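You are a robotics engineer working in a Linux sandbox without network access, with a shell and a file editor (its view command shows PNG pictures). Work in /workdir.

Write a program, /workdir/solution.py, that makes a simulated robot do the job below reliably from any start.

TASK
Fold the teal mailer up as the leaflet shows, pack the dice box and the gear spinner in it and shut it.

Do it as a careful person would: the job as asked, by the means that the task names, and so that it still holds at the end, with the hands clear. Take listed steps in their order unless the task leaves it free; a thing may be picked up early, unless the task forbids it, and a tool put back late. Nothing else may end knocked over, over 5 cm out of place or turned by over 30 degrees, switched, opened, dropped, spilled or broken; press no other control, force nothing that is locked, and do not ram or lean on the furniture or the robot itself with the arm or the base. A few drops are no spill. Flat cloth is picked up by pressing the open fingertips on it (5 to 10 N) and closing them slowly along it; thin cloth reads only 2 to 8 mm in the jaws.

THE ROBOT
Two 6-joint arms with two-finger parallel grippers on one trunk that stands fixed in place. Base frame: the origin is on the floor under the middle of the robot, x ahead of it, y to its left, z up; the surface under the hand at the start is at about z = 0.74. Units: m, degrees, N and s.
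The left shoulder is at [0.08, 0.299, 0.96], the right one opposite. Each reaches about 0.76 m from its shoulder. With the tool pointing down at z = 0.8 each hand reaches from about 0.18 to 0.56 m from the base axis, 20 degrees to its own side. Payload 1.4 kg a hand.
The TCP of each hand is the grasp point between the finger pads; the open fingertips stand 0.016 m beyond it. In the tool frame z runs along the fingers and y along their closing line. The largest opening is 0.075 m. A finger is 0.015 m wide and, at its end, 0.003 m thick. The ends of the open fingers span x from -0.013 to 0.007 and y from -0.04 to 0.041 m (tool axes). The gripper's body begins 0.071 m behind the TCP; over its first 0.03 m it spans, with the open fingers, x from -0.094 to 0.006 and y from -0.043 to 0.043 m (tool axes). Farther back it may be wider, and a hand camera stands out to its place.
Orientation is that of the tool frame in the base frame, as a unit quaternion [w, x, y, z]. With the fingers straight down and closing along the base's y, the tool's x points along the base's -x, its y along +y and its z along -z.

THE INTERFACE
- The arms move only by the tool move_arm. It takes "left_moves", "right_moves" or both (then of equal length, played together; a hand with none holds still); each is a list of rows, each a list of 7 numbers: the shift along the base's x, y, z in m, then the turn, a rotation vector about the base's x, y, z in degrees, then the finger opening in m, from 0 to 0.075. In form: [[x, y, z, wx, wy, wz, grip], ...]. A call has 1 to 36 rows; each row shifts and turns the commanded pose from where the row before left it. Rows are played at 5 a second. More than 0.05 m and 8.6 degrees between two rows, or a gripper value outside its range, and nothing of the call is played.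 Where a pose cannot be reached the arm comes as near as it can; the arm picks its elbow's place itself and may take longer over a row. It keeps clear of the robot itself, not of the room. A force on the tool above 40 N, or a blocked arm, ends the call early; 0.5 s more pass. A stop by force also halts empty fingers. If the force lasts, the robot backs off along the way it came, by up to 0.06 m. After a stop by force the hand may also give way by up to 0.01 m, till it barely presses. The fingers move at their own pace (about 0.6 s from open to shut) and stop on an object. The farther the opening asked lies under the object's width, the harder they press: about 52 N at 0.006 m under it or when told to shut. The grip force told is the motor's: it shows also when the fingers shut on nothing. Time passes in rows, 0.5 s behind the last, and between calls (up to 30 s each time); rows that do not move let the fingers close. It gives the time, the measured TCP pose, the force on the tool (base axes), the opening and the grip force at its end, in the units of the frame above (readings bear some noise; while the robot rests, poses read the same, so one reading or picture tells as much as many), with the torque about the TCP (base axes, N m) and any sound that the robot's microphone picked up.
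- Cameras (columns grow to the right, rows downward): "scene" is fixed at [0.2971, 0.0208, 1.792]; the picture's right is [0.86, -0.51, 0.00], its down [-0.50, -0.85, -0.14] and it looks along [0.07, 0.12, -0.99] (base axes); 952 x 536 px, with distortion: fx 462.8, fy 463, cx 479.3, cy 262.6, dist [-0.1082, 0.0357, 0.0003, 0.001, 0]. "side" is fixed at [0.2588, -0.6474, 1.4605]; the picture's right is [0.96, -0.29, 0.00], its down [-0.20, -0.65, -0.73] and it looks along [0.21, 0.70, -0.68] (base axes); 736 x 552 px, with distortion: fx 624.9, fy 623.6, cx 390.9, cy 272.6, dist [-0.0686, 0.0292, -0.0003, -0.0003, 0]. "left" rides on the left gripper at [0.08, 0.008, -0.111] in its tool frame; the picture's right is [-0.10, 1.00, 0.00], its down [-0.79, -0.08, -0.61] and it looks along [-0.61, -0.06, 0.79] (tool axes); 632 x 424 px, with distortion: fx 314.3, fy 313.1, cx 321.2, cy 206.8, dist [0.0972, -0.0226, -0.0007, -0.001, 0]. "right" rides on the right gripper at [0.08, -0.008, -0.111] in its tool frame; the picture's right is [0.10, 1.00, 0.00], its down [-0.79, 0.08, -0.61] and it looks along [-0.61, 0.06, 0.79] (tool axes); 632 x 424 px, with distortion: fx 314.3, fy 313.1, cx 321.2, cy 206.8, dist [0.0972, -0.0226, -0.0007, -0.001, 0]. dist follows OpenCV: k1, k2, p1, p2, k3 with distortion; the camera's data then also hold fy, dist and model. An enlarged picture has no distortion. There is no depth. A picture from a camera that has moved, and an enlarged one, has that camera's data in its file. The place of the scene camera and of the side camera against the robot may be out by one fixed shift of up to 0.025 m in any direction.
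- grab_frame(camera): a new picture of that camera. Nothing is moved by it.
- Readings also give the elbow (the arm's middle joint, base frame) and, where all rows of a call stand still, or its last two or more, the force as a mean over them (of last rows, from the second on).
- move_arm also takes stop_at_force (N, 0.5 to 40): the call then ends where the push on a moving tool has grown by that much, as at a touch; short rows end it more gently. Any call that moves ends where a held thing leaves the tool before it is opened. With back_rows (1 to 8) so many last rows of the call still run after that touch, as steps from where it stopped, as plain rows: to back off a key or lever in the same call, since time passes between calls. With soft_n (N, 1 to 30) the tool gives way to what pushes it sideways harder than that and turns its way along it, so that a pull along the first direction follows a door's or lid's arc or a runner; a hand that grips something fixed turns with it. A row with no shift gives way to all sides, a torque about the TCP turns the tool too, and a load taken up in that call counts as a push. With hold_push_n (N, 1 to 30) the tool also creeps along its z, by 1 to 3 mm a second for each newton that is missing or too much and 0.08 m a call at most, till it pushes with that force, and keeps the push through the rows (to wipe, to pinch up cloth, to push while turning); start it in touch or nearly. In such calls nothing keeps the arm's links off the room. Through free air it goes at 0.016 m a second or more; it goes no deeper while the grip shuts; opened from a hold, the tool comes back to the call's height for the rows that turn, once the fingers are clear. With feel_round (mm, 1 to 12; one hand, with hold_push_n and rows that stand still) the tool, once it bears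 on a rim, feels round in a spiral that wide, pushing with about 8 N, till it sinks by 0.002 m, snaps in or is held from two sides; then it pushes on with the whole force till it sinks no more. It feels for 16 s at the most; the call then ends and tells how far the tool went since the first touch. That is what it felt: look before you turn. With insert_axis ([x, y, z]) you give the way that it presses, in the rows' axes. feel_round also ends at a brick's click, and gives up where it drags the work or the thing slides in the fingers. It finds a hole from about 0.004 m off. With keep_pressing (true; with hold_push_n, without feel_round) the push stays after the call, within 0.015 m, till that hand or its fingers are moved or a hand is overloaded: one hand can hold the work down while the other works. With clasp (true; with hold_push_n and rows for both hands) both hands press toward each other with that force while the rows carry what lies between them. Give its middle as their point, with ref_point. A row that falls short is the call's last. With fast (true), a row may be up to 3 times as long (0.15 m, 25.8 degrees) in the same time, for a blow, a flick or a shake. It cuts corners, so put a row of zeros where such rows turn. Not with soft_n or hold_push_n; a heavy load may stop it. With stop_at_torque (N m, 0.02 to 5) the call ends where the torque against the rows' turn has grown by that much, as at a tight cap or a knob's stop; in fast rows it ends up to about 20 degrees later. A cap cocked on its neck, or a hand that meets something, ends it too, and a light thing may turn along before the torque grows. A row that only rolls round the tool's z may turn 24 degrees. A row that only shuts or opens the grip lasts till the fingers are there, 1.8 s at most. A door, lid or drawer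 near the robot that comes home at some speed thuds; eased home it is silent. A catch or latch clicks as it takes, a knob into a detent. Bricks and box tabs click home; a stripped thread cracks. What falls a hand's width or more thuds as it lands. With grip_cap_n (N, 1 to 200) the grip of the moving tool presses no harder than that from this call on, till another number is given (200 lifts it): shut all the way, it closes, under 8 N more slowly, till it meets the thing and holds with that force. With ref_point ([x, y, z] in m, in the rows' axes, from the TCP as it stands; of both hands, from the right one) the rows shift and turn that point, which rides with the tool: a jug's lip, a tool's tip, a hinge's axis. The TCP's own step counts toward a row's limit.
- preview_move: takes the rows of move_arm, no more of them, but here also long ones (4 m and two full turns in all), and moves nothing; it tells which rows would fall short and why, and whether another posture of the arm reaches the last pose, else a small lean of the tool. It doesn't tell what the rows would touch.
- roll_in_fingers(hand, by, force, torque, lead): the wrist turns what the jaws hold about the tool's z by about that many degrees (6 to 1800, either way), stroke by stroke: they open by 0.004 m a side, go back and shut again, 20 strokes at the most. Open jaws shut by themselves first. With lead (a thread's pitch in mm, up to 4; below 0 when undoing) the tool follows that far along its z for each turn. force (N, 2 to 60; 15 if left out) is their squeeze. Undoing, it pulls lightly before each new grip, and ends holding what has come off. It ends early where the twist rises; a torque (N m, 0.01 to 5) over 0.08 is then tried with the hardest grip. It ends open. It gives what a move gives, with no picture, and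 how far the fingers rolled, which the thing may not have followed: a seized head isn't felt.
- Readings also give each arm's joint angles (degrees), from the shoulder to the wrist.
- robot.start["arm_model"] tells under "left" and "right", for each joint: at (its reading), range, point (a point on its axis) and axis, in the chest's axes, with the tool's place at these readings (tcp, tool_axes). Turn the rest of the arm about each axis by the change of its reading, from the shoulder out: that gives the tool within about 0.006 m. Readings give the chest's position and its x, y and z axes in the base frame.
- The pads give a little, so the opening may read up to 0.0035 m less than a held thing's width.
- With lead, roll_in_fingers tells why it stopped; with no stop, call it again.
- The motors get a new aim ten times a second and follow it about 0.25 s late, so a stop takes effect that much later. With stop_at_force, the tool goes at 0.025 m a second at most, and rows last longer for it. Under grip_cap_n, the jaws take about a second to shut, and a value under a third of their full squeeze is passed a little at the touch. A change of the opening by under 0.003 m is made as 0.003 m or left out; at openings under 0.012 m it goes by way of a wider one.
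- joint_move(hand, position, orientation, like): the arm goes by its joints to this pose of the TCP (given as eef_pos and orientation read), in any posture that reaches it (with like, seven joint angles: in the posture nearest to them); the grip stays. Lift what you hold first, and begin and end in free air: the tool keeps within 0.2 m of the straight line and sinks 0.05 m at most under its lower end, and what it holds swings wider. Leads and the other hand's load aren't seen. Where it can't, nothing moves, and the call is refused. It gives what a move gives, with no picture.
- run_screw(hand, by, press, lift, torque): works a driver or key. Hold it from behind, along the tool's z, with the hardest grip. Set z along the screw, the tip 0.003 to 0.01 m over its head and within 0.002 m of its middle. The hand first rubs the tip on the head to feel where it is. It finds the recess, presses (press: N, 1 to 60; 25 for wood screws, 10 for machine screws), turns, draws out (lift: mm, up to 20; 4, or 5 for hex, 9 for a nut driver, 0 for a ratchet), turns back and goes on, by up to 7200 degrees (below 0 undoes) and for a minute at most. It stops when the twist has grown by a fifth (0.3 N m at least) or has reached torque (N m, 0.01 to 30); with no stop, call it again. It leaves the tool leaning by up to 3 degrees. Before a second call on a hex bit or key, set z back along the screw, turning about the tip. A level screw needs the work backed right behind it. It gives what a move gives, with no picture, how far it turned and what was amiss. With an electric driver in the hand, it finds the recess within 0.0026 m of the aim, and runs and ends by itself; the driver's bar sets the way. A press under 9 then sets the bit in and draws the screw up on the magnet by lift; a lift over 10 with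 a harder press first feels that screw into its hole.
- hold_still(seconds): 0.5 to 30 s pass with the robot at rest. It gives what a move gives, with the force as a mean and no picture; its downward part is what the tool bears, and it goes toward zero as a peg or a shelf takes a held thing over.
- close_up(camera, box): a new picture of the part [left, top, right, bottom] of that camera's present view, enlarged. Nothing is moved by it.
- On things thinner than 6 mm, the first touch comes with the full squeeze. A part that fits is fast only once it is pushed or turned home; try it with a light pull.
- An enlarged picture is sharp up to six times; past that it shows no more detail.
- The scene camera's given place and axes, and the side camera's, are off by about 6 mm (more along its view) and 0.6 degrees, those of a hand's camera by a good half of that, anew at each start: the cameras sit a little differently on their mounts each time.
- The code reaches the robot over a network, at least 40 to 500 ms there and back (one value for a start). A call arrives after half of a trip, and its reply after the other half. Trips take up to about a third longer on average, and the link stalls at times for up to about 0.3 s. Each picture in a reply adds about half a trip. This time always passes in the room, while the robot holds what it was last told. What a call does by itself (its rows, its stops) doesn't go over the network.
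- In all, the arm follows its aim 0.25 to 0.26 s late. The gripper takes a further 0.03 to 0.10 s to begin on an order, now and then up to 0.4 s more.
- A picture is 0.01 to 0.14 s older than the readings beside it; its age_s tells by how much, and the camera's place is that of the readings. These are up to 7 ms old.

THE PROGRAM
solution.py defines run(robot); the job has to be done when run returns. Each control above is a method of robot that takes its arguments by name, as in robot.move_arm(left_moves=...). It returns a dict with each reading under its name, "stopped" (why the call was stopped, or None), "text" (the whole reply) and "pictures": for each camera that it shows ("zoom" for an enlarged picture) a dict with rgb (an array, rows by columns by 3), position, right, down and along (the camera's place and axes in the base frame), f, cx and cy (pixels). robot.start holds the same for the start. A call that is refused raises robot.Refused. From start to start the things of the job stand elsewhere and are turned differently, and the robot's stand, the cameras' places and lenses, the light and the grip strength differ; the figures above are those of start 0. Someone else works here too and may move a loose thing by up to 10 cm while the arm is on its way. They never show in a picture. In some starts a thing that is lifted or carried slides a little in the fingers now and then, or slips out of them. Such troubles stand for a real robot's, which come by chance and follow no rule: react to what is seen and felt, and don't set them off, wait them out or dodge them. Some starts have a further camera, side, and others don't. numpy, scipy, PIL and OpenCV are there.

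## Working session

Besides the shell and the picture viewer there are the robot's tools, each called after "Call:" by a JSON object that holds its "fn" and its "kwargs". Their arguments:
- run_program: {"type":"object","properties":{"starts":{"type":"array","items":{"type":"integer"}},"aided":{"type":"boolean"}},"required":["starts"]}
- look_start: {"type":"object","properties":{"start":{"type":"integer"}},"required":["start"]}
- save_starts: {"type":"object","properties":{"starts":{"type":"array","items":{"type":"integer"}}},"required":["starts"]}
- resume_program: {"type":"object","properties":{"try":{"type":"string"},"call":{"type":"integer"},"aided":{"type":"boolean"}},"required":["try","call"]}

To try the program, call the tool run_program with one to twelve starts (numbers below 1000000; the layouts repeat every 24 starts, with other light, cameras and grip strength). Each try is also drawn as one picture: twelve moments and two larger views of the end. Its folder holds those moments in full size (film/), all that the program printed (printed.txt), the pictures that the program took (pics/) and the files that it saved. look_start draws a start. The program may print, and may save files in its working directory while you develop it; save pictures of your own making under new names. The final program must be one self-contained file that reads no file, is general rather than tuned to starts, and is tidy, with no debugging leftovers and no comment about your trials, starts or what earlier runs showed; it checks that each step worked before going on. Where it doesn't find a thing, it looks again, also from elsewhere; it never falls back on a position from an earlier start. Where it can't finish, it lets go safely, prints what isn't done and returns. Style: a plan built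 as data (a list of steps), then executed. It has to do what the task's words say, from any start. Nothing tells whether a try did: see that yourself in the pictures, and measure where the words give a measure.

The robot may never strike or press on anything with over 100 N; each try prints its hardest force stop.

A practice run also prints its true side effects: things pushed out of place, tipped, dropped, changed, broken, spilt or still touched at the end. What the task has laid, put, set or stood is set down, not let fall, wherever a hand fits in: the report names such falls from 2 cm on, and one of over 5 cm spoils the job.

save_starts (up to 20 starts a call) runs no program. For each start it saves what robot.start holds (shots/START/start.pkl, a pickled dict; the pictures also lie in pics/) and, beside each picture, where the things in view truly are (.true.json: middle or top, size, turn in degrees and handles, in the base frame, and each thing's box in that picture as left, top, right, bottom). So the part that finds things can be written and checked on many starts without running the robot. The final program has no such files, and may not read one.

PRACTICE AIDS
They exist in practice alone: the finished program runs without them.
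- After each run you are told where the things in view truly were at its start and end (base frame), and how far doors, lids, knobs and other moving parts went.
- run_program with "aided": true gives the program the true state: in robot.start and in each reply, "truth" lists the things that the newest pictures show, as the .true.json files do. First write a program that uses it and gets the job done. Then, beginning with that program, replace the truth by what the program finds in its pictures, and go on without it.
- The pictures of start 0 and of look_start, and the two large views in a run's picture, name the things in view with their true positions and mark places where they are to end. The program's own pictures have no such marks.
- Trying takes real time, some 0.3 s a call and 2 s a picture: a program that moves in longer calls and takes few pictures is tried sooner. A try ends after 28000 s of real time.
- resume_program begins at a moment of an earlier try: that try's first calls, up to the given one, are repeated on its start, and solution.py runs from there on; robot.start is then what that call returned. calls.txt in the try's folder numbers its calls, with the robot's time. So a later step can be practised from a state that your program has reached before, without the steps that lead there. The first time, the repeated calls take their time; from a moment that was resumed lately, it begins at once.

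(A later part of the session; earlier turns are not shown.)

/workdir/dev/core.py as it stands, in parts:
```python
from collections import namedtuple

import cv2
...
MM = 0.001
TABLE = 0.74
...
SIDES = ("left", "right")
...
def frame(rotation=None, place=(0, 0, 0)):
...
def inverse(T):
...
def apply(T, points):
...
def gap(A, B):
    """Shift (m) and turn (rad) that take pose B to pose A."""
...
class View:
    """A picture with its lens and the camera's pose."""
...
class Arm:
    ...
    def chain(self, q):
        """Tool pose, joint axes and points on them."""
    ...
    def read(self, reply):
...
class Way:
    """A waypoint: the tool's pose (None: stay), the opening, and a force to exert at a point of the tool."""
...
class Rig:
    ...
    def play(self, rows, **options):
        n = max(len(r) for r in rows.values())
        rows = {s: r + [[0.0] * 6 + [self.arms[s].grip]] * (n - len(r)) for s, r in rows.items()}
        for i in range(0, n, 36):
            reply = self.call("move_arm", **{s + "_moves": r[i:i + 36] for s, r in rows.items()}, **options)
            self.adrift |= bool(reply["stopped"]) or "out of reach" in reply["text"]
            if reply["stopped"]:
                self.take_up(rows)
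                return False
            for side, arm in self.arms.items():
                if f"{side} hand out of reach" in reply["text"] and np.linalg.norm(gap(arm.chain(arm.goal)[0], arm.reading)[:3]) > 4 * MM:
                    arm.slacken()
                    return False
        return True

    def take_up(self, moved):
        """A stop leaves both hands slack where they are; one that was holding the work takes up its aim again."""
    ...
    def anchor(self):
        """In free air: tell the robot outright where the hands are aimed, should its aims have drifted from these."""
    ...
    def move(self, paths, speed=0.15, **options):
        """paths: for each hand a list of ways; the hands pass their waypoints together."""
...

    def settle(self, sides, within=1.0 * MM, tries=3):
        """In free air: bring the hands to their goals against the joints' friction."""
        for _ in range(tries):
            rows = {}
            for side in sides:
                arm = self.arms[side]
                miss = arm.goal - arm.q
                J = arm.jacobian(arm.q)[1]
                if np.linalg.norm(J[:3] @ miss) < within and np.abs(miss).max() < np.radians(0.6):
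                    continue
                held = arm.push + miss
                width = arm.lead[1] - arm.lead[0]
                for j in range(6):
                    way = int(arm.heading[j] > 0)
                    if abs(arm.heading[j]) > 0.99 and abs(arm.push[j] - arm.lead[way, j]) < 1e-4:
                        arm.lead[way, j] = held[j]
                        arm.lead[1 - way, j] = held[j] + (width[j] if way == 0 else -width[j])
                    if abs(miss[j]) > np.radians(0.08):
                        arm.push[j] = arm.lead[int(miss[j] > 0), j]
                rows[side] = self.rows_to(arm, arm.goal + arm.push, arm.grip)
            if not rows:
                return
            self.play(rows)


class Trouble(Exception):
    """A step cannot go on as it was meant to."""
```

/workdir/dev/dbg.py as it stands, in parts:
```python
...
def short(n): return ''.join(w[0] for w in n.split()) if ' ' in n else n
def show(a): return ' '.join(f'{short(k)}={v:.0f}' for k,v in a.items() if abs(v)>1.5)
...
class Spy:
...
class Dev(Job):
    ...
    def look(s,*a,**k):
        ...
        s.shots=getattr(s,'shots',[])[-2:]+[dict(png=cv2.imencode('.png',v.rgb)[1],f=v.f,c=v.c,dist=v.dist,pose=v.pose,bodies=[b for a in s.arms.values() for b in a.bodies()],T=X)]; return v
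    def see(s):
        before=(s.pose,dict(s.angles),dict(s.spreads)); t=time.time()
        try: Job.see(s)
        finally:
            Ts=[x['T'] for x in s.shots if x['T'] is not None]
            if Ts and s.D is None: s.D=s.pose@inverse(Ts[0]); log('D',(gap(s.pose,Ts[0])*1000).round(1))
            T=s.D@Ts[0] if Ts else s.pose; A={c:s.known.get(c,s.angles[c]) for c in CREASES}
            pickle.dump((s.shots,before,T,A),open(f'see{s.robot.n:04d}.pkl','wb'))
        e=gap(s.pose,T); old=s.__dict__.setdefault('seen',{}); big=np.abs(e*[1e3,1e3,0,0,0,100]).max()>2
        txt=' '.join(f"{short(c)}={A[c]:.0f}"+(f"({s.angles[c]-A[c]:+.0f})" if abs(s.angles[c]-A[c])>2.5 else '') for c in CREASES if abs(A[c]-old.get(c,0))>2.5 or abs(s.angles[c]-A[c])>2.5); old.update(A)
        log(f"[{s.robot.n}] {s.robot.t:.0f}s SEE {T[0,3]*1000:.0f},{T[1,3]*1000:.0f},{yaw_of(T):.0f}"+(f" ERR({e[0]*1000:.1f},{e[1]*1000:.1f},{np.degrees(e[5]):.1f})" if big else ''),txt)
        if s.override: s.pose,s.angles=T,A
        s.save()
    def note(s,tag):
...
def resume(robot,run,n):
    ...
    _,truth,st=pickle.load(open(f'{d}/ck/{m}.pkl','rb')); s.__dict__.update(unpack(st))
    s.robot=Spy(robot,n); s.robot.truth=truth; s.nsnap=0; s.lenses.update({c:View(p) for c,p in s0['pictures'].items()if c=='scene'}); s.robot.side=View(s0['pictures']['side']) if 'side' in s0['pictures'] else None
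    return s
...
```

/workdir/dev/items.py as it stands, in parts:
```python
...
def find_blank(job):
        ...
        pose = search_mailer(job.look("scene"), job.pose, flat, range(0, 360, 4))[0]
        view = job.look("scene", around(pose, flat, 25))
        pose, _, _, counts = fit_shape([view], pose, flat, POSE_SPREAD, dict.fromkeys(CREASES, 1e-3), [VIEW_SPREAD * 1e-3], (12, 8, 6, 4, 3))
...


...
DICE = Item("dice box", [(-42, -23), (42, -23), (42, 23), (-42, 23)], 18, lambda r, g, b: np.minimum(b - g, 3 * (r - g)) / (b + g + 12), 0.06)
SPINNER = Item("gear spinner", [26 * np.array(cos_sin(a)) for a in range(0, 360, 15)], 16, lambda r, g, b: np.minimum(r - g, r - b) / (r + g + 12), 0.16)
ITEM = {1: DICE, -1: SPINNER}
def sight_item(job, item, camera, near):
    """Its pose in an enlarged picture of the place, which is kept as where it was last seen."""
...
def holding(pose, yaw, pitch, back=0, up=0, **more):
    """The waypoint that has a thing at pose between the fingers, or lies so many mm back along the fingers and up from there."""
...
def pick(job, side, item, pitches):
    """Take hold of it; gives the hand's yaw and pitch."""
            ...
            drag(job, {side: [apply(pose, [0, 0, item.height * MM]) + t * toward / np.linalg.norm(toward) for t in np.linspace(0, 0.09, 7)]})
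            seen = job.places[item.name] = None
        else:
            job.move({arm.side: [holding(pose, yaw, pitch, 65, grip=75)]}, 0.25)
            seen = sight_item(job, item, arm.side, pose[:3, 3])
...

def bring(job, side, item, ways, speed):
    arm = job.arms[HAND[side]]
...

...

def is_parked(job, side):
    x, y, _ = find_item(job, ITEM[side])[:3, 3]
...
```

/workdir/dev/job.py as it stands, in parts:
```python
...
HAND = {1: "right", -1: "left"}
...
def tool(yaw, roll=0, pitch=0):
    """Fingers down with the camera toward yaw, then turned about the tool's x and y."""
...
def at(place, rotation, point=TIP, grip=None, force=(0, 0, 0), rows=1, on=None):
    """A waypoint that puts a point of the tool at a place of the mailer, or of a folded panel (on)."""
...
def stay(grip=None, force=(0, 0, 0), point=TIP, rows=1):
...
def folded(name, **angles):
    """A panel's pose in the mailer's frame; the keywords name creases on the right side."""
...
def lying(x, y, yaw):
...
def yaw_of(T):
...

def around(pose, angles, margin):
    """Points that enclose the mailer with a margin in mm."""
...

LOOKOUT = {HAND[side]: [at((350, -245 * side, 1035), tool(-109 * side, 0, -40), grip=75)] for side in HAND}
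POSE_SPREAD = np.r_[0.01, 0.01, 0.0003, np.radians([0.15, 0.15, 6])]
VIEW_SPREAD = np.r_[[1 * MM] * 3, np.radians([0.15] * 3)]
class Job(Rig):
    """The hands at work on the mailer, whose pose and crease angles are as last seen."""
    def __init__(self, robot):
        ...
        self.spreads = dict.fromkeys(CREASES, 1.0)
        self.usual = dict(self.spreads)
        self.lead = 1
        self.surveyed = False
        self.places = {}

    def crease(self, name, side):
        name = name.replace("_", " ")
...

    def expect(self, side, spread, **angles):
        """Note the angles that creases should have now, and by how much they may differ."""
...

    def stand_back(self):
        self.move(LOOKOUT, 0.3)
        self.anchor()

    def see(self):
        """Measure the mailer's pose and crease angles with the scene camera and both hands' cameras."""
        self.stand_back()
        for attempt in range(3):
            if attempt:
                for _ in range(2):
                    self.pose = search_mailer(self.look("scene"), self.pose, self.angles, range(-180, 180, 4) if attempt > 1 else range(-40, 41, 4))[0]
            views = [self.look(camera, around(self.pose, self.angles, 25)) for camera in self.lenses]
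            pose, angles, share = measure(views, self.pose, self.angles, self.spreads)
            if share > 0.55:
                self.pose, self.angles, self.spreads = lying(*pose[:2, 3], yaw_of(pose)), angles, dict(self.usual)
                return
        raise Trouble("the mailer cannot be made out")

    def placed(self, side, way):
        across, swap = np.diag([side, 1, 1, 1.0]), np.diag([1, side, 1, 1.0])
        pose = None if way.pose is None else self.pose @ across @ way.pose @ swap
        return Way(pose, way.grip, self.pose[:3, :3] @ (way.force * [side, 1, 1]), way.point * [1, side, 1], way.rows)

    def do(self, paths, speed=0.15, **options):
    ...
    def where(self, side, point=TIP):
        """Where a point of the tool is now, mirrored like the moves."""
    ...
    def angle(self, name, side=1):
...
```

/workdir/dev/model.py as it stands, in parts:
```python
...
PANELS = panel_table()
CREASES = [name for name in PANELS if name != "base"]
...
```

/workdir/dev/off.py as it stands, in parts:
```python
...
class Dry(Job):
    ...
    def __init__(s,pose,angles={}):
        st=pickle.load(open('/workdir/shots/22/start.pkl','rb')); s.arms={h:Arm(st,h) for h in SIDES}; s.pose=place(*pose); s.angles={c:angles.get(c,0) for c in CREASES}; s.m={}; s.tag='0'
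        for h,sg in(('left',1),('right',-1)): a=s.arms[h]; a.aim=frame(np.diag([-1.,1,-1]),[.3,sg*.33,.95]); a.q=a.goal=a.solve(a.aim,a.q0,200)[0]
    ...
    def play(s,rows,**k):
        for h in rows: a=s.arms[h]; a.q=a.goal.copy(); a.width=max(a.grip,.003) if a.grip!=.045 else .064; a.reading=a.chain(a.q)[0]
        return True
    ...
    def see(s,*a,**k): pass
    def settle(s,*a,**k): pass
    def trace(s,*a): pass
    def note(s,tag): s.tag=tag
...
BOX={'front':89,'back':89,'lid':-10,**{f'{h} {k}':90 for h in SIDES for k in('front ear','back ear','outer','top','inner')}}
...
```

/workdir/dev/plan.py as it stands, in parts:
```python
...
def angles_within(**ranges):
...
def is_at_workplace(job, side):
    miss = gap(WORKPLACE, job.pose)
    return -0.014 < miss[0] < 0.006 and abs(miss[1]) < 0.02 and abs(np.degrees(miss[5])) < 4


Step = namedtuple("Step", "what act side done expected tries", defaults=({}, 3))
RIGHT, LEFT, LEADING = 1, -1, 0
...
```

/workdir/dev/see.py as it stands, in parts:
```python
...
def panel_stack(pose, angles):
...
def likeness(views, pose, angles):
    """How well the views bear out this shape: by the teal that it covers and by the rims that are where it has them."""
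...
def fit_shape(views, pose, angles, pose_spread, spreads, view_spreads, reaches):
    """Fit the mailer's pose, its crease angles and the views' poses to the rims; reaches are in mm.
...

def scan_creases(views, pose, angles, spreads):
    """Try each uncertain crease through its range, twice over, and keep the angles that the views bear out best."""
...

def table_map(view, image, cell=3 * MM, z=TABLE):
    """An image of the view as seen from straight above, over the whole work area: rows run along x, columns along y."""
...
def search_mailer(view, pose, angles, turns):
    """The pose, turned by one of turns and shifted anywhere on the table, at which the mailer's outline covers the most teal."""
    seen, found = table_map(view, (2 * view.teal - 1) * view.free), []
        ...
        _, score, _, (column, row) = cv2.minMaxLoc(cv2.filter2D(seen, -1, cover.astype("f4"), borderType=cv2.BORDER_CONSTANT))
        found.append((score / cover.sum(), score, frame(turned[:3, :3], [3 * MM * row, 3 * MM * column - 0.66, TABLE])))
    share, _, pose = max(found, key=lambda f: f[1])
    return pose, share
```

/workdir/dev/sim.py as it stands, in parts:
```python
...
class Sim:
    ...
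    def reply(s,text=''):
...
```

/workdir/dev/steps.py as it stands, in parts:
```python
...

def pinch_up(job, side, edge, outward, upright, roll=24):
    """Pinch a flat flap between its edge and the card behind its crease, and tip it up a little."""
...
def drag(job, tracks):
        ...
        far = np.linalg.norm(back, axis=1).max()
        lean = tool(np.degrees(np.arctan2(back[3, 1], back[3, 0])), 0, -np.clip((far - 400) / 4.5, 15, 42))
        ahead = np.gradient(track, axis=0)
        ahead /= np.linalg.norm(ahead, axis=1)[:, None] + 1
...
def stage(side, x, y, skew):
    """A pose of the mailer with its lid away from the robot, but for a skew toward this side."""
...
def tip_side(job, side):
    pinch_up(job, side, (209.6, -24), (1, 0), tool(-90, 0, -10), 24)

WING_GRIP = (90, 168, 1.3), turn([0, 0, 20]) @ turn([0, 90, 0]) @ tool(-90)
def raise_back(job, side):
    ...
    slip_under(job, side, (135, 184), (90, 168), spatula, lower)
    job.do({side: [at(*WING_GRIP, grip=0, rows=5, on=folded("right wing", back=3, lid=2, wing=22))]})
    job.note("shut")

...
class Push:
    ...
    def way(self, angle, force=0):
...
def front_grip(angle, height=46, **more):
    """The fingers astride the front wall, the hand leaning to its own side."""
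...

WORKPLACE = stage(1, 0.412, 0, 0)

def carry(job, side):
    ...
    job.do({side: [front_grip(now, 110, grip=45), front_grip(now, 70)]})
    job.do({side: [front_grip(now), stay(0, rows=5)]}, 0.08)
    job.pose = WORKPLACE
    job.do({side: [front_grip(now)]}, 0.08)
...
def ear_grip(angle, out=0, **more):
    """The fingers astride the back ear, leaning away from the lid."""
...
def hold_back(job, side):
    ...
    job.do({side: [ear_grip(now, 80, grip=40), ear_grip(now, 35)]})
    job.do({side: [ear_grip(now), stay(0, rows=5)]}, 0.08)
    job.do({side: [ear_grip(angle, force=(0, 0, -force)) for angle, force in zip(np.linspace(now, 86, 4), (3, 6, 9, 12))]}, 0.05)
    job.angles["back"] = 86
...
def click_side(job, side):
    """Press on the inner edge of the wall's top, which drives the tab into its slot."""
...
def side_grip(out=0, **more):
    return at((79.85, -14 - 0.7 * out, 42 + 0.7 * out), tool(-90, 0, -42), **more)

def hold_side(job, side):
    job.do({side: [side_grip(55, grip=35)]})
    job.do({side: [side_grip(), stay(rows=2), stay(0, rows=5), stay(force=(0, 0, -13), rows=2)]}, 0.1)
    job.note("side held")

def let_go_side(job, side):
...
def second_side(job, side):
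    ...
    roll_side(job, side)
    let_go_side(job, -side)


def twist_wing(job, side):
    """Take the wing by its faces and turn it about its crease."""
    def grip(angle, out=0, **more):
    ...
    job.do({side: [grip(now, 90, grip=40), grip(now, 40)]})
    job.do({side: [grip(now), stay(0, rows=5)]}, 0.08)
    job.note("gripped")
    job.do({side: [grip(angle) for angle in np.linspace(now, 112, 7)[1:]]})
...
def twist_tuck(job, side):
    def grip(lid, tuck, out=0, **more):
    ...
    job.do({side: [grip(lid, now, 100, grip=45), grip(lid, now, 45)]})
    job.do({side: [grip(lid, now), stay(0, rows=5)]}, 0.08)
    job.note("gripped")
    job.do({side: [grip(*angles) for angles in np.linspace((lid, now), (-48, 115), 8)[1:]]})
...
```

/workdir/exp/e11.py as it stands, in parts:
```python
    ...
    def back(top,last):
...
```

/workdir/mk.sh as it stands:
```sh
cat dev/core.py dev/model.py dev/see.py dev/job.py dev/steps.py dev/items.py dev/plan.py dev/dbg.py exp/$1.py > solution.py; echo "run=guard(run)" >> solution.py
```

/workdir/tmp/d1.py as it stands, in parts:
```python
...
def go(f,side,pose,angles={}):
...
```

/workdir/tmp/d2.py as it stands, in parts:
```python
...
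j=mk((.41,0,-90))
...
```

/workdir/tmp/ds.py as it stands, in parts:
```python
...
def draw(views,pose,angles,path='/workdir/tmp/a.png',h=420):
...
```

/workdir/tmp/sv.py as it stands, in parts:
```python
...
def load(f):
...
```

```bash
cd /workdir && rm -rf dev_bak4 && cp -r dev dev_bak4 && python3 - <<'E'
import re
def sub(f,a,b,n=1):
    s=open(f).read(); assert s.count(a)>=1,(f,a); assert n==0 or s.count(a)==n,(f,a,s.count(a)); open(f,'w').write(s.replace(a,b))
def between(f,a,b,new):
    s=open(f).read(); i=s.index(a); j=s.index(b,i) if b else len(s); open(f,'w').write(s[:i]+new+s[j:])
# core
sub('dev/core.py','from collections import namedtuple\n','import copy\nfrom collections import namedtuple\n')
sub('dev/core.py','''                self.take_up(rows)
                return False
''','''                self.take_up(rows)
                if "left the tool" not in reply["stopped"]:
                    raise Trouble(reply["stopped"])
                return False
''')
between('dev/core.py','    def settle(self','class Trouble','''    def lag(self, side):
        """How far the hand is from where it was sent."""
        arm = self.arms[side]
        return np.linalg.norm(gap(arm.chain(arm.goal)[0], arm.chain(arm.q)[0])[:3])


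''')
# see
between('dev/see.py','def scan_creases','def table_map','''def scan_creases(views, pose, angles, spreads, ranges):
    """Try these creases through their ranges, twice over, and keep the angles that the views bear out best."""
    best = dict(angles)
    for share, step in ((1, 3), (0.4, 2)):
        for crease, reach in ranges.items():
            tries = best[crease] + np.arange(-share * reach, share * reach + 1, step)
            tries = tries[(tries > (-60 if crease == "lid" else -8)) & (tries < 135)]
            best[crease] = max([*tries, best[crease]], key=lambda a: likeness(views, pose, {**best, crease: a}) - min(1.5 * ((a - angles[crease]) / spreads[crease]) ** 2, 12))
    return best


Shape = namedtuple("Shape", "likeness share pose angles spreads")


def measure(views, pose, angles, spreads):
    """The mailer's shape near the expected one, with its likeness to the views and the share of its rim that fits them."""
    views, loose = [copy.copy(view) for view in views], [VIEW_SPREAD] * len(views)
    pose = fit_shape(views, pose, angles, POSE_SPREAD, spreads, np.multiply(loose, 1e-3), (16, 12, 9, 7, 5, 4))[0]
    ranges = {c: 2.5 * spreads[c] for c in CREASES if spreads[c] > 5}
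    for _ in range(2):
        angles = scan_creases(views, pose, angles, spreads, ranges)
        pose, angles, _, (fitting, shown) = fit_shape(views, pose, angles, POSE_SPREAD, {c: min(spreads[c], 8) for c in CREASES}, loose, (6, 4, 3, 2, 2))
        ranges = {c: 70 for k, c in enumerate(CREASES, 1) if fitting[k] < 0.4 * shown[k] - 2 and spreads[c] > 1}
        if not ranges:
            break
    return Shape(likeness(views, pose, angles), fitting.sum() / max(shown.sum(), 100), pose, angles, spreads)


''')
# job
sub('dev/job.py','        self.usual = dict(self.spreads)\n','')
sub('dev/job.py','        self.places = {}\n','        self.places = {}\n        self.held = {}\n')
between('dev/job.py','    def expect(','    def placed(','''    def stand_back(self):
        self.move(LOOKOUT, 0.3)
        self.anchor()

    def see(self, side=1, outcomes=()):
        """Measure the mailer with the scene camera and both hands' cameras. Its creases are as they were
        or as in one of the outcomes, each of which gives some creases' angles and by how much they may differ."""
        guesses = [[{**known, **{self.crease(name, side): change[k] for name, change in outcome.items()}}
                    for k, known in enumerate((self.angles, self.spreads))] for outcome in (*outcomes, {})]
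        self.stand_back()
        for turns in ((), range(-40, 41, 4), range(-180, 180, 4)):
            for _ in range(2 if turns else 0):
                view = self.look("scene")
                self.pose = max((search_mailer(view, self.pose, angles, turns) for angles, _ in guesses), key=lambda found: found[1])[0]
            views = [self.look(camera, around(self.pose, guesses[0][0], 25, self.angles)) for camera in self.lenses]
            shape = max((measure(views, self.pose, *guess) for guess in guesses), key=lambda shape: shape.likeness)
            if shape.share > 0.55:
                self.pose, self.angles = lying(*shape.pose[:2, 3], yaw_of(shape.pose)), shape.angles
                self.spreads = {crease: min(spread, 5) for crease, spread in shape.spreads.items()}
                return
        raise Trouble("the mailer cannot be made out")

''')
between('dev/job.py','def around(','LOOKOUT =','''def around(pose, margin, *shapes):
    """Points that enclose the mailer, with its creases as in any of the shapes, by a margin in mm."""
    corners = np.vstack([apply(T, np.c_[outline, np.zeros(len(outline))] * MM)
                         for angles in shapes for T, (_, _, _, outline) in zip(panel_stack(pose, angles), PANELS.values())])
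    return (corners[:, None] + np.vstack([np.eye(3), -np.eye(3)]) * margin * MM).reshape(-1, 3)


''')
sub('dev/job.py','around(self.pose, guesses[0][0], 25, self.angles)','around(self.pose, 25, guesses[0][0], self.angles)')
sub('dev/items.py','around(pose, flat, 25)','around(pose, 25, flat)')
sub('dev/see.py','''    share, _, pose = max(found, key=lambda f: f[1])
    return pose, share''','''    return max(found, key=lambda pair: pair[1])''')
sub('dev/see.py','found.append((score / cover.sum(), score, frame(turned[:3, :3], [3 * MM * row, 3 * MM * column - 0.66, TABLE])))','found.append((frame(turned[:3, :3], [3 * MM * row, 3 * MM * column - 0.66, TABLE]), score))')
sub('dev/see.py','covers the most teal."""','covers the most teal, and how much."""')
# steps
f='dev/steps.py'
sub(f,'def pinch_up(','''def clamp(job, side, way, thickness=2.7):
    """Go astride the card and shut the fingers on it."""
    job.do({side: [way, stay(rows=2), stay(0, rows=5)]}, 0.08)
    if not thickness / 4 < job.arms[HAND[side]].width / MM < thickness + 3 or job.lag(HAND[side]) > 9 * MM:
        raise Trouble(f"the {HAND[side]} hand has missed the card")


def pinch_up(''')
sub(f,'pinch_up(job, side, (209.6, -24), (1, 0), tool(-90, 0, -10), 24)','pinch_up(job, side, (209.6, -24), (1, 0), tool(-90, 0, -18), 24)')
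sub(f,'''    job.do({side: [at(*WING_GRIP, grip=0, rows=5, on=folded("right wing", back=3, lid=2, wing=22))]})
''','''    clamp(job, side, at(*WING_GRIP, grip=0, rows=5, on=folded("right wing", back=3, lid=2, wing=22)))
''')
sub(f,'    job.do({side: [front_grip(now), stay(0, rows=5)]}, 0.08)\n','    clamp(job, side, front_grip(now))\n')
sub(f,'    job.do({side: [ear_grip(now), stay(0, rows=5)]}, 0.08)\n','    clamp(job, side, ear_grip(now))\n')
sub(f,'    job.do({side: [grip(now), stay(0, rows=5)]}, 0.08)\n','    clamp(job, side, grip(now))\n')
sub(f,'    job.do({side: [grip(lid, now), stay(0, rows=5)]}, 0.08)\n','    clamp(job, side, grip(lid, now))\n')
sub(f,'at((79.85, -14 - 0.7 * out, 42 + 0.7 * out), tool(-90, 0, -42), **more)','at((79.85, -14 - 0.25 * out, 42 + out), tool(-90, 0, -42), **more)')
sub(f,'''    job.do({side: [side_grip(), stay(rows=2), stay(0, rows=5), stay(force=(0, 0, -13), rows=2)]}, 0.1)
''','''    clamp(job, side, side_grip(), 9.4)
    job.do({side: [stay(force=(0, 0, -13), rows=2)]})
''')
sub(f,'side_grip(55','side_grip(50',0)
sub(f,'''    let_go_side(job, -side)


def twist_wing''','''    let_go_side(job, -side)
    click_side(job, side)


def twist_wing''')
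# items
f='dev/items.py'
sub(f,'''                job.places[item.name] = None
                job.move({arm.side: [holding(pose, yaw + swivel, pitch, up=16)]}, 0.08)
''','''                job.places[item.name], job.held[side] = None, pitch
                bring(job, side, [holding(pose, yaw + swivel, pitch, up=16)], 0.08)
''')
between(f,'def bring(','def is_parked','''def bring(job, side, ways, speed):
    arm, item = job.arms[HAND[side]], ITEM[side]
    if not job.move({arm.side: ways}, speed) or arm.width / MM < item.width - 8:
        raise Trouble(f"the {item.name} has slipped from the fingers")
    if job.lag(arm.side) > 8 * MM:
        raise Trouble(f"the {item.name} has met something")


def set_down(job, side, spot, yaw, opening):
    hand, pitch = HAND[side], job.held[side]
    job.move({hand: [holding(spot, yaw, pitch, up=2), holding(spot, yaw, pitch, force=(0, 0, -2), rows=3)]}, 0.05)
    job.note("down")
    job.move({hand: [stay(opening, rows=4), holding(spot, yaw, pitch, up=30)]}, 0.08, grip_cap_n=200)
    del job.held[side]


def set_aside(job, side, ways):
    """Take what the hand holds along these ways and on to its place at the side."""
    spot, pitch = lying(0.42, -0.46 * side, 0), job.held[side]
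    bring(job, side, [*ways, holding(spot, 180, pitch, up=16)], 0.15)
    set_down(job, side, spot, 180, 75)
    job.move({HAND[side]: [holding(spot, 180, pitch, 65)]})
    sight_item(job, ITEM[side], HAND[side], spot[:3, 3])


def park(job, side):
    """Set a thing down out of the way of the folding."""
    yaw, pitch = pick(job, side, ITEM[side], (-20, -5, -32, -42, 12))
    x, y, _ = job.arms[HAND[side]].pose[:3, 3]
    set_aside(job, side, [holding(lying(max(x, 0.37), y, 0), yaw, pitch, up=16)])


def pack(job, side):
    """Set a thing down in the mailer: the spinner is then pushed to its side, the dice box stands against the back wall, clear of the tuck's way."""
    _, pitch = pick(job, side, ITEM[side], (-30, -24))
    yaw = yaw_of(job.pose) - 90
    beside, above, spot = (job.pose @ frame(None, np.array([x * side, y, 2.7]) * MM) for x, y in ((200, -10), (22, 0), (22, 9.5)))
    far = abs(apply(inverse(job.pose), job.arms[HAND[side]].pose[:3, 3])[0]) > 0.2
    bring(job, side, [holding(beside, yaw, pitch, up=16) if far else Way(frame(None, (0, 0, 0.065)) @ job.arms[HAND[side]].pose)], 0.15)
    bring(job, side, [holding(beside, yaw, pitch, up=76)] * far + [holding(above, yaw, pitch, up=76)], 0.15)
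    job.note("above")
    for height in (42, 5):
        bring(job, side, [holding(above, yaw, pitch, up=height)], 0.06)
    set_down(job, side, spot if ITEM[side] is DICE else above, yaw, ITEM[side].width + 4)
    if ITEM[side] is SPINNER:
        lean = tool(-90, 0, -30)
        job.do({side: [at((-20, -3, 36), lean, grip=0), at((-20, -3, 10), lean), at((4, -3, 10), lean), at((-4, -3, 40), lean), at((0, -3, 100), lean)]}, 0.06)
    else:
        job.move({HAND[side]: [holding(above, yaw, pitch, up=100)]})
    job.note("packed")


''')
between('dev/plan.py','Step = namedtuple',None,'''Step = namedtuple("Step", "what act side done outcomes first tries", defaults=((), (), 3))
RIGHT, LEFT, LEADING = 1, -1, 0

TURN_BLANK = Step("turn the flat mailer toward the hands", arrange, LEADING, is_arranged, tries=16)
TIP_WING = Step("tip a wing up", tip_wing, LEADING, angles_within(wing=(7, 90)), [{"wing": (10, 7)}], [TURN_BLANK], 5)
TIP_FRONT = Step("tip the front wall up", tip_front, RIGHT, angles_within(front=(7, 95)), [{"front": (10, 6)}], tries=5)
DRAW_NEAR = {side: Step("draw the mailer to where both hands reach it", carry, side, is_at_workplace, tries=2) for side in HAND}
TIP_SIDE = {side: Step(f"tip the {HAND[side]} wall up", tip_side, side, is_side_tipped, [{"inner": (10, 6), "top": (0, 2), "outer": (0, 2)}], [DRAW_NEAR[-side]], 5) for side in HAND}
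ROLLED_IN = {"outer": (90, 6), "top": (92, 3), "inner": (87, 5), "front_ear": (90, 1), "back_ear": (90, 1), "front": (88, 6), "back": (88, 6)}
SPRUNG_OPEN = {"outer": (52, 10), "top": (40, 18), "inner": (15, 10), "front_ear": (93, 5), "back_ear": (93, 5), "front": (84, 6), "back": (80, 6)}
SHUT = {"lid": (91, 6), "tuck": (88, 1), "left_wing": (100, 1), "right_wing": (100, 1)}

PLAN = [
    Step("find the flat mailer", survey, RIGHT, lambda job, side: job.surveyed),
    Step("set the gear spinner aside", park, LEFT, is_parked, tries=5),
    Step("set the dice box aside", park, RIGHT, is_parked, tries=5),
    Step("fold the back wall up", raise_back, LEADING, angles_within(back=(60, 95)),
         [{"back": (72, 12), "lid": (0, 10), "wing": (5, 10), "tuck": (0, 4)}], [TURN_BLANK, TIP_WING]),
    Step("fold the front wall up", raise_front, RIGHT, angles_within(front=(70, 95)),
         [{"front": (80, 10), "back": (72, 8), "left_front_ear": (-4, 5), "right_front_ear": (-4, 5)}], [TIP_FRONT]),
    *(Step(f"fold the {HAND[side]} ears in", fold_ears, side, angles_within(front_ear=(80, 120), back_ear=(80, 120)),
           [{"front_ear": (92, 12), "back_ear": (92, 12), "front": (80, 8), "back": (72, 8)}], [DRAW_NEAR[LEFT]]) for side in (LEFT, RIGHT)),
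    *(Step(f"fold the {HAND[side]} wall up and roll it in", fold, side, angles_within(outer=(83, 100)), [ROLLED_IN, SPRUNG_OPEN], [TIP_SIDE[side], DRAW_NEAR[-side]], 4)
      for side, fold in ((RIGHT, first_side), (LEFT, second_side))),
    Step("pack the gear spinner", pack, LEFT, is_packed, first=[DRAW_NEAR[LEFT]], tries=5),
    Step("pack the dice box", pack, RIGHT, is_packed, first=[DRAW_NEAR[LEFT]], tries=5),
    *(Step(f"fold the {HAND[side]} wing", fold_wing, side, angles_within(wing=(84, 125)), [{"wing": (98, 12), "lid": (-5, 8)}], [DRAW_NEAR[LEFT]]) for side in (RIGHT, LEFT)),
    Step("fold the tuck flap", fold_tuck, LEFT, angles_within(tuck=(50, 100)), [{"tuck": (62, 10), "lid": (-15, 10)}], [DRAW_NEAR[LEFT]]),
    Step("shut the lid", shut, LEFT, angles_within(lid=(86, 100)), [SHUT, {"lid": (47, 12), "tuck": (62, 8)}], [DRAW_NEAR[LEFT]], 4),
]


def let_go(job):
    """Set down what the hands carry, open them and draw them back from wherever they are."""
    for side, hand in HAND.items():
        arm = job.arms[hand]
        T = arm.pose
        if side in job.held and arm.width / MM > ITEM[side].width - 8:
            high = frame(T[:3, :3], [T[0, 3], T[1, 3], TABLE + 0.1])
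            set_aside(job, side, [Way(high), Way(frame(None, (0, -0.15 * side, 0)) @ high)])
        elif T[2, 3] < TABLE + 0.25:
            away = frame(None, 0.04 * ([0, 0, 1] - T[:3, 2])) @ T
            job.move({hand: [Way(T, rows=2), Way(T, min(arm.width + 0.025, 0.075), rows=4), Way(away)]}, 0.1, grip_cap_n=200)
        job.held.pop(side, None)


def carry_out(job, step):
    """Try a step until it is seen to be done."""
    side = step.side or job.lead
    for _ in range(step.tries):
        if step.done(job, side):
            return True
        for preparation in step.first:
            carry_out(job, preparation)
        job.note(f"== {step.what}")
        try:
            step.act(job, side)
        except (Trouble, job.robot.Refused) as trouble:
            job.note(f"== TROUBLE {trouble}")
            let_go(job)
        if job.surveyed:
            job.see(side, step.outcomes)
    return step.done(job, side)
''')
sub('dev/plan.py','''    return -0.014 < miss[0] < 0.006 and abs(miss[1]) < 0.02 and abs(np.degrees(miss[5])) < 4
''','''    return job.angle("lid") > 20 or -0.018 < miss[0] < 0.006 and abs(miss[1]) < 0.02 and abs(np.degrees(miss[5])) < 4


def is_side_tipped(job, side):
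    return job.angle("inner", side) > 7 or job.angle("outer", side) > 7
''')
f='dev/dbg.py'
sub(f,'''    def see(s):
        before=(s.pose,dict(s.angles),dict(s.spreads)); t=time.time()
        try: Job.see(s)''','''    def see(s,side=1,outcomes=()):
        before=(s.pose,dict(s.angles),dict(s.spreads),side,outcomes); t=time.time()
        try: Job.see(s,side,outcomes)''')
sub(f,"s.robot=Spy(robot,n);","s.__dict__.setdefault('held',{}); s.robot=Spy(robot,n);")
E
cat tmp/sv.py; cat tmp/d1.py; cat tmp/d2.py
```

```text
exec(open('/workdir/tmp/ds.py').read())
def load(f):
    shots,before,T,A=pickle.load(open(f,'rb')); V=[]
    for s in shots: V.append(View(dict(rgb=cv2.imdecode(s['png'],1),f=s['f'][0],fy=s['f'][1],cx=s['c'][0],cy=s['c'][1],dist=s['dist'],right=[1,0,0],down=[0,1,0],along=[0,0,1],position=[0,0,0]),s['pose'],s['bodies']))
    return V,before,T,A
def redo(f,pic=False):
    V,(P,B,S),T,A=load(f); t=time.time(); P,B,sh=measure(V,P,B,S); e=gap(P,T)
    if pic: draw(V,P,B)
    return f"{f.split('/')[-2][:3]}/{f[-8:-4]} {sh:.2f} {time.time()-t:.0f}s e{(e[[0,1,5]]*[1e3,1e3,57]).round(1)} "+' '.join(f'{short(c)}={A[c]:.0f}({B[c]-A[c]:+.0f})' for c in CREASES if abs(B[c]-A[c])>2.5)
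exec(open('/workdir/dev/off.py').read())
j=Dry((.41,0,-90)); j.move(LOOKOUT); print({h:np.degrees(a.q).round(0) for h,a in j.arms.items()},np.degrees(j.arms['left'].limits).round(0).tolist())
Dry.anchor=lambda s:None
def go(f,side,pose,angles={}):
    print(f.__name__,end=' '); dry(lambda j:(j.stand_back(),j.m.clear(),f(j,side),j.stand_back()),pose,angles)
go(tip_wing,1,(.385,-.045,-121));go(raise_back,1,(.385,-.045,-121));go(raise_back,-1,(.385,.045,-59))
A={'back':72}; go(tip_front,1,(.44,0,-90),A); go(raise_front,1,(.44,0,-90),A); A['front']=80; go(carry,-1,(.44,0,-90),A)
P=(.412,0,-90); go(fold_ears,1,P,A); go(tip_side,1,P,A); go(first_side,1,P,A); go(second_side,-1,P,BOX); go(fold_wing,1,P,BOX); go(fold_tuck,-1,P,BOX); go(shut,-1,P,{**BOX,'tuck':62})
exec(open('/workdir/dev/off.py').read()); import json
Dry.anchor=lambda s:None; Dry.call=lambda s,*a,**k:{'text':''}; Dry.look=lambda s,*a:None
def search_mailer(v,pose,*a): return pose,1
def sight_item(job,item,cam,near): job.places[item.name]=job.true[item.name]; return job.true[item.name]
def find_item(job,item): return job.true[item.name]
_p=Dry.play
def play(s,rows,**k):
    r=_p(s,rows,**k)
    for h in rows:
        if s.arms[h].grip==0: s.arms[h].width=(.051 if h=='left' else .045)
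    return r
Dry.play=play
def mk(pose,angles={}):
    j=Dry(pose,angles); j.places={}; j.move(LOOKOUT); j.m={}; return j
j=mk((.41,0,-90))
for h in ASIDE: j.move(h); j.move(LOOKOUT); j.move(h)
print({k:round(v) for k,(v,t) in j.m.items() if v<15})
_pick=pick
def pick(*a): r=_pick(*a); out.append(f'{r[0]:.0f}/{r[1]}'); return r
for k in list(range(24))+['pack']:
    out=[]
    try:
        if k=='pack':
            j=mk((.412,0,-90),BOX); j.true={'dice box':place(.42,-.46,0),'gear spinner':place(.42,.46,0)}
            for s in(-1,1): pack(j,s); j.stand_back()
        else:
            t={x['name']:(*x['centre'][:2],x['yaw']) for x in json.load(open(f'shots/{k}/pics/000_scene.true.json'))['things'] if 'centre' in x and 'yaw' in x}
            j=mk(t['teal mailer']); j.true={n:place(*p) for n,p in t.items()}; j.lead=1 if j.pose[1,1]<0 else -1
            for s in(-1,1):
                if not is_parked(j,s): park(j,s); j.stand_back()
            n=0
            while not is_arranged(j,0) and n<16: arrange(j,0); n+=1
            out.append(f'drags {n}')
    except Trouble as e: out.append(str(e))
    print(k,*out,{k:round(v) for k,(v,t) in j.m.items() if v<(20 if k in('body','apart') else 7)})
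```

```bash
cd /workdir && grep -c "def let_go(job)" dev/plan.py && grep -c "def clamp" dev/steps.py && sh mk.sh g1 && python3 -m pyflakes solution.py 2>&1 | grep -v "dbg\|redefinition" | head; python3 - <<'E'
s=open('/workdir/dev/off.py').read()
s=s.replace("a.width=max(a.grip,.003) if a.grip!=.045 else .064","a.width=max(a.grip,.0027) if a.grip!=.045 else .064")
s=s.replace("s.m={}; s.tag='0'","s.m={}; s.tag='0'; s.held={}")
s=s.replace("    def settle(s,*a,**k): pass\n","    def lag(s,*a): return 0\n")
open('/workdir/dev/off.py','w').write(s)
s=open('/workdir/tmp/d1.py').read()
s=s[:s.index("P=(.412,0,-90);")]+'''for P in ((.406,0,-90),(.43,.02,-86),(.43,-.02,-94),(.406,.02,-94),(.406,-.02,-86)):
    go(fold_ears,1,P,A); go(tip_side,1,P,A); go(first_side,1,P,A); go(second_side,-1,P,BOX); go(fold_wing,1,P,BOX); go(fold_tuck,-1,P,BOX); go(shut,-1,P,{**BOX,'tuck':62})
'''
s=s.replace("Dry.anchor=lambda s:None","Dry.anchor=lambda s:None\ndef clamp(job,side,way,t=0): job.do({side:[way,stay(0)]})")
s=s.replace("j.stand_back()),pose,angles)","j.stand_back()),pose,angles,8)")
open('/workdir/tmp/d1.py','w').write(s)
E
python3 tmp/d1.py 2>&1 | cut -c1-150 | tail -42
```

```text
1
1
python3.13: No module named pyflakes
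{'left': array([ -5.,  -4.,  96.,  77.,  51., -72.]), 'right': array([ -5.,  -4.,  96.,  77.,  51., -72.])} [[-148.0, 173.0], [-88.0, 118.0], [2.0, 17
tip_wing (0.385, -0.045, -121)  
raise_back (0.385, -0.045, -121)  
raise_back (0.385, 0.045, -59)  
tip_front (0.44, 0, -90)  
raise_front (0.44, 0, -90) apart:7>under [  26.  -102.     4.2]/L.plate~R.m1 
carry (0.44, 0, -90)  
fold_ears (0.406, 0, -90)  
tip_side (0.406, 0, -90)  
first_side (0.406, 0, -90)  
second_side (0.406, 0, -90) body:2>0 
fold_wing (0.406, 0, -90) body:2>0 apart:23>gripped/L.wrist4~R.cam 
fold_tuck (0.406, 0, -90) body:2>0 apart:10>twisted/L.m2~R.wrist4 
shut (0.406, 0, -90)  
fold_ears (0.43, 0.02, -86)  
tip_side (0.43, 0.02, -86)  
first_side (0.43, 0.02, -86)  
second_side (0.43, 0.02, -86) body:30>0 
fold_wing (0.43, 0.02, -86) body:19>0 apart:23>gripped/L.wrist4~R.cam 
fold_tuck (0.43, 0.02, -86) body:30>0 apart:15>twisted/L.m2~R.wrist4 
shut (0.43, 0.02, -86)  
fold_ears (0.43, -0.02, -94)  
tip_side (0.43, -0.02, -94)  
first_side (0.43, -0.02, -94)  
second_side (0.43, -0.02, -94) body:19>0 
fold_wing (0.43, -0.02, -94) body:30>0 apart:24>gripped/L.wrist4~R.cam 
fold_tuck (0.43, -0.02, -94) body:19>0 apart:10>twisted/L.m2~R.wrist4 
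shut (0.43, -0.02, -94)  
fold_ears (0.406, 0.02, -94)  
tip_side (0.406, 0.02, -94) body:23>0 
first_side (0.406, 0.02, -94) body:23>rest 
second_side (0.406, 0.02, -94) body:0>0 
fold_wing (0.406, 0.02, -94) body:5>0 apart:24>gripped/L.wrist4~R.cam 
fold_tuck (0.406, 0.02, -94) body:0>0 apart:10>twisted/L.m2~R.wrist4 
shut (0.406, 0.02, -94)  
fold_ears (0.406, -0.02, -86)  
tip_side (0.406, -0.02, -86)  
first_side (0.406, -0.02, -86)  
second_side (0.406, -0.02, -86) body:5>0 
fold_wing (0.406, -0.02, -86) body:0>0 apart:22>gripped/L.wrist4~R.cam 
fold_tuck (0.406, -0.02, -86) body:5>0 apart:17>twisted/L.m2~R.wrist4 
shut (0.406, -0.02, -86)  
```

```bash
cd /workdir && python3 tmp/d2.py 2>&1 | cut -c1-150 | tail -27
```

```text
3 161/-20 drags 11 {}
4 138/-20 -131/-20 drags 5 {}
5 167/-20 -179/-20 drags 1 {}
6 -170/-20 -147/-5 drags 3 {}
7 248/-20 drags 6 {}
8 -109/-20 232/-20 drags 2 {}
9 -162/-20 211/-20 drags 5 {}
10 -174/-20 -162/-20 drags 5 {}
11 -172/-20 114/-20 drags 3 {}
12 169/-20 180/-20 drags 4 {}
13 168/-20 211/-20 drags 5 {}
14 -178/-20 -111/-20 drags 3 {}
15 168/-20 146/-20 drags 4 {}
16 -170/-20 190/-20 drags 4 {}
17 176/-20 -138/-32 drags 5 {}
18 174/-20 209/-20 drags 4 {}
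19 147/-20 drags 6 {}
20 -170/-20 225/-5 drags 4 {'body': 3}
21 -178/-20 127/-20 drags 4 {}
22 175/-20 275/-20 drags 3 {}
23 -165/-20 -172/-20 drags 6 {}
Traceback (most recent call last):
  File "/workdir/tmp/d2.py", line 25, in <module>
    for s in(-1,1): pack(j,s); j.stand_back()
                    ~~~~^^^^^
  File "items", line 227, in pack
TypeError: can't multiply sequence by non-int of type 'numpy.bool'
```

```bash
cd /workdir && python3 - <<'E'
exec(open('tmp/ed.py').read()) if False else None
open('tmp/ed.py','w').write('''def sub(f,a,b,n=1):
    f='/workdir/dev/'+f+'.py'; s=open(f).read(); assert s.count(a)>=1,(f,a); assert n==0 or s.count(a)==n,(f,a,s.count(a)); open(f,'w').write(s.replace(a,b))
def between(f,a,b,new):
    f='/workdir/dev/'+f+'.py'; s=open(f).read(); i=s.index(a); j=s.index(b,i) if b else len(s); open(f,'w').write(s[:i]+new+s[j:])
''')
exec(open('tmp/ed.py').read())
sub('items','far = abs(apply(inverse(job.pose), job.arms[HAND[side]].pose[:3, 3])[0]) > 0.2','far = bool(job.where(side)[0] > 200)')
sub('steps','stage(1, 0.412, 0, 0)','stage(1, 0.417, 0, 0)')
sub('plan','-0.018 < miss[0] < 0.006','-0.015 < miss[0] < 0.008')
s=open('tmp/d2.py').read()
s=s.replace("for k in list(range(24))+['pack']:","_m=Dry.move\ndef mv(s,paths,*a,**k):\n    import traceback; s.tag='>'.join(f'{x.name}:{x.lineno}' for x in traceback.extract_stack()[-3:-1]); return _m(s,paths,*a,**k)\nDry.move=mv\nfor k in eval(sys.argv[1]):").replace("{k:round(v) for k,(v,t) in j.m.items() if v<(20","{k:(round(v),t) for k,(v,t) in j.m.items() if v<(20")
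open('tmp/d2.py','w').write(s)
E
python3 tmp/d2.py "[2,20,'pack']" 2>&1 | cut -c1-250; grep -h -A3 '"name": "\(dice box\|gear spinner\|teal mailer\)"' shots/2/pics/000_scene.true.json | head -0; python3 - <<'E'
import json
for k in (2,20): print([(x['name'],x['centre'][:2],x['yaw']) for x in json.load(open(f'/workdir/shots/{k}/pics/000_scene.true.json'))['things'] if x['name'] in('dice box','gear spinner','teal mailer')])
E
```

```text
{'r4': 11, 'l4': 11}
2 108/-20 246/-20 drags 3 {'body': (-11, 'arrange:101>drag:72')}
20 -170/-20 225/-5 drags 4 {'body': (3, 'arrange:101>drag:72')}
pack -156/-30 180/-30 {}
[('teal mailer', [0.337, -0.048], -93.0), ('dice box', [0.4, -0.302], 66.0), ('gear spinner', [0.258, 0.259], -150.0)]
[('teal mailer', [0.337, -0.017], -85.0), ('dice box', [0.276, -0.355], 45.0), ('gear spinner', [0.428, 0.367], 6.0)]
```

```bash
cd /workdir && python3 - <<'E'
exec(open('tmp/ed.py').read())
sub('steps','''        lean = tool(np.degrees(np.arctan2(back[3, 1], back[3, 0])), 0, -np.clip((far - 400) / 4.5, 15, 42))
''','''        clear_of_trunk = np.arccos(np.clip((240 - track[:, 0].min()) / 130, -1, 0.2))
        yaw = np.clip(np.arctan2(back[3, 1], back[3, 0]), -clear_of_trunk, clear_of_trunk)
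        lean = tool(np.degrees(yaw), 0, -np.clip((far - 400) / 4.5, 15, 42))
''')
E
python3 tmp/d2.py "range(24)" 2>&1 | grep -v '{}$' | cut -c1-250
cat > tmp/sv.py <<'E'
exec(open('/workdir/tmp/ds.py').read())
def load(f):
    shots,before,T,A=pickle.load(open(f,'rb')); V=[]
    for s in shots: V.append(View(dict(rgb=cv2.imdecode(s['png'],1),f=s['f'][0],fy=s['f'][1],cx=s['c'][0],cy=s['c'][1],dist=s['dist'],right=[1,0,0],down=[0,1,0],along=[0,0,1],position=[0,0,0]),s['pose'],s['bodies']))
    return V,before,T,A
def guesses(before):
    if len(before)==3: return [before[1:]]
    P,B,S,side,outs=before; cr=lambda n:Job.crease(None,n,side)
    return [[{**known,**{cr(n):c[k] for n,c in o.items()}} for k,known in enumerate((B,S))] for o in (*outs,{})]
def redo(f,pic=False,more=()):
    V,before,T,A=load(f); t=time.time(); R=[measure(V,before[0],*g) for g in [*guesses(before),*more]]; r=max(R,key=lambda r:r.likeness); e=gap(r.pose,T); B=r.angles
    if pic: draw(V,r.pose,B)
    return f"{f.split('/')[-2]}/{f[-8:-4]} {[round(x.likeness) for x in R]} {r.share:.2f} {time.time()-t:.0f}s e{(e[[0,1,5]]*[1e3,1e3,57]).round(1)} "+' '.join(f'{short(c)}={A[c]:.0f}({B[c]-A[c]:+.0f})' for c in CREASES if abs(B[c]-A[c])>2.5)
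E
cat > tmp/t1.py <<'E'
exec(open('/workdir/tmp/sv.py').read())
prev=None
for f in sorted(glob.glob('/workdir/runs/054*/see*.pkl')):
    V,(P,B,S),T,A=load(f); more=[]
    if prev: more=[(prev,{c:min(S[c],5) for c in S})]
    for h in SIDES:
        if S[h+' outer']==6: 
            o={"outer": (52, 10), "top": (40, 18), "inner": (15, 10), "front ear": (93, 5), "back ear": (93, 5)}
            more.append(({**B,**{h+' '+k:v[0] for k,v in o.items()}},{**S,**{h+' '+k:v[1] for k,v in o.items()}}))
    print(redo(f,more=more)); prev=A
E
python3 tmp/t1.py; nproc
```

```text
{'r4': 11, 'l4': 11}
2 108/-20 246/-20 drags 3 {'body': (20, 'pick:19>pick:178')}
20 -170/-20 225/-5 drags 4 {'body': (14, 'pick:19>pick:178')}
054_start0/0248 [3277] 0.94 2s e[0.9 1.1 0.1] 
054_start0/0256 [3159, 3159] 0.93 1s e[ 1.1  1.1 -0. ] 
054_start0/0286 [3361, 3231] 0.96 7s e[0.3 1.4 0. ] 
054_start0/0315 [3381, 3254] 0.94 8s e[0.8 1.  0.2] 
054_start0/0324 [3378, 3380] 0.94 6s e[0.7 1.4 0.1] ri=5(-3)
054_start0/0333 [3379, 3380] 0.94 1s e[ 0.6  1.2 -0. ] 
054_start0/0378 [2410, 2259, 2428] 0.88 21s e[ 0.6  0.9 -0.2] rfe=89(+3) rbe=89(+4) rt=89(-23) ri=90(-75)
054_start0/0387 [2503, 2503] 0.93 1s e[1.2 1.1 0.4] li=8(-3)
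054_start0/0421 [2215, 2272, 2443] 0.94 16s e[0.7 1.7 0.3] li=11(+3) ri=88(+3)
054_start0/0458 [2182, 2175, 2195] 0.83 18s e[1.1 1.1 0.1] lfe=90(+3) lbe=90(+4) lt=81(-16) li=98(-47) rt=91(-33)
054_start0/0466 [2165, 2165] 0.89 5s e[ 0.5  0.5 -0.1] 
054_start0/0481 [2049, 2049] 0.89 5s e[ 1.6  0.3 -0. ] 
054_start0/0498 [1696, 1696] 0.86 5s e[ 1.1  0.8 -0.3] 
054_start0/0516 [1623, 1603] 0.86 6s e[ 1.5  1.2 -0.1] rt=91(-31)
054_start0/0532 [1567, 1713] 0.84 7s e[1.2 0.7 0.1] rt=91(-32)
2
```

```bash
cd /workdir && cat > tmp/t2.py <<'E'
exec(open('/workdir/tmp/sv.py').read())
V,(P,B,S),T,A=load('/workdir/runs/054_start0/see0516.pkl'); r=measure(V,P,B,S)
a=draw(V,r.pose,r.angles,h=380); b=draw(V,r.pose,{**r.angles,'right top':91},h=380); w=min(a.shape[1],b.shape[1]); cv2.imwrite('/workdir/tmp/a.png',np.vstack([a[:,:w],b[:,:w]]))
print(show(r.angles)); print([[round(likeness([v],r.pose,{**r.angles,'right top':t})) for t in (60,75,85,91)] for v in V])
E
python3 tmp/t2.py
```

```text
front=90 back=90 lid=-9 lfe=89 lbe=89 lo=91 lt=81 li=98 rfe=89 rbe=89 rw=100 ro=89 rt=61 ri=88
[[402, 402, 402, 392], [642, 633, 633, 633], [565, 565, 565, 565]]
```

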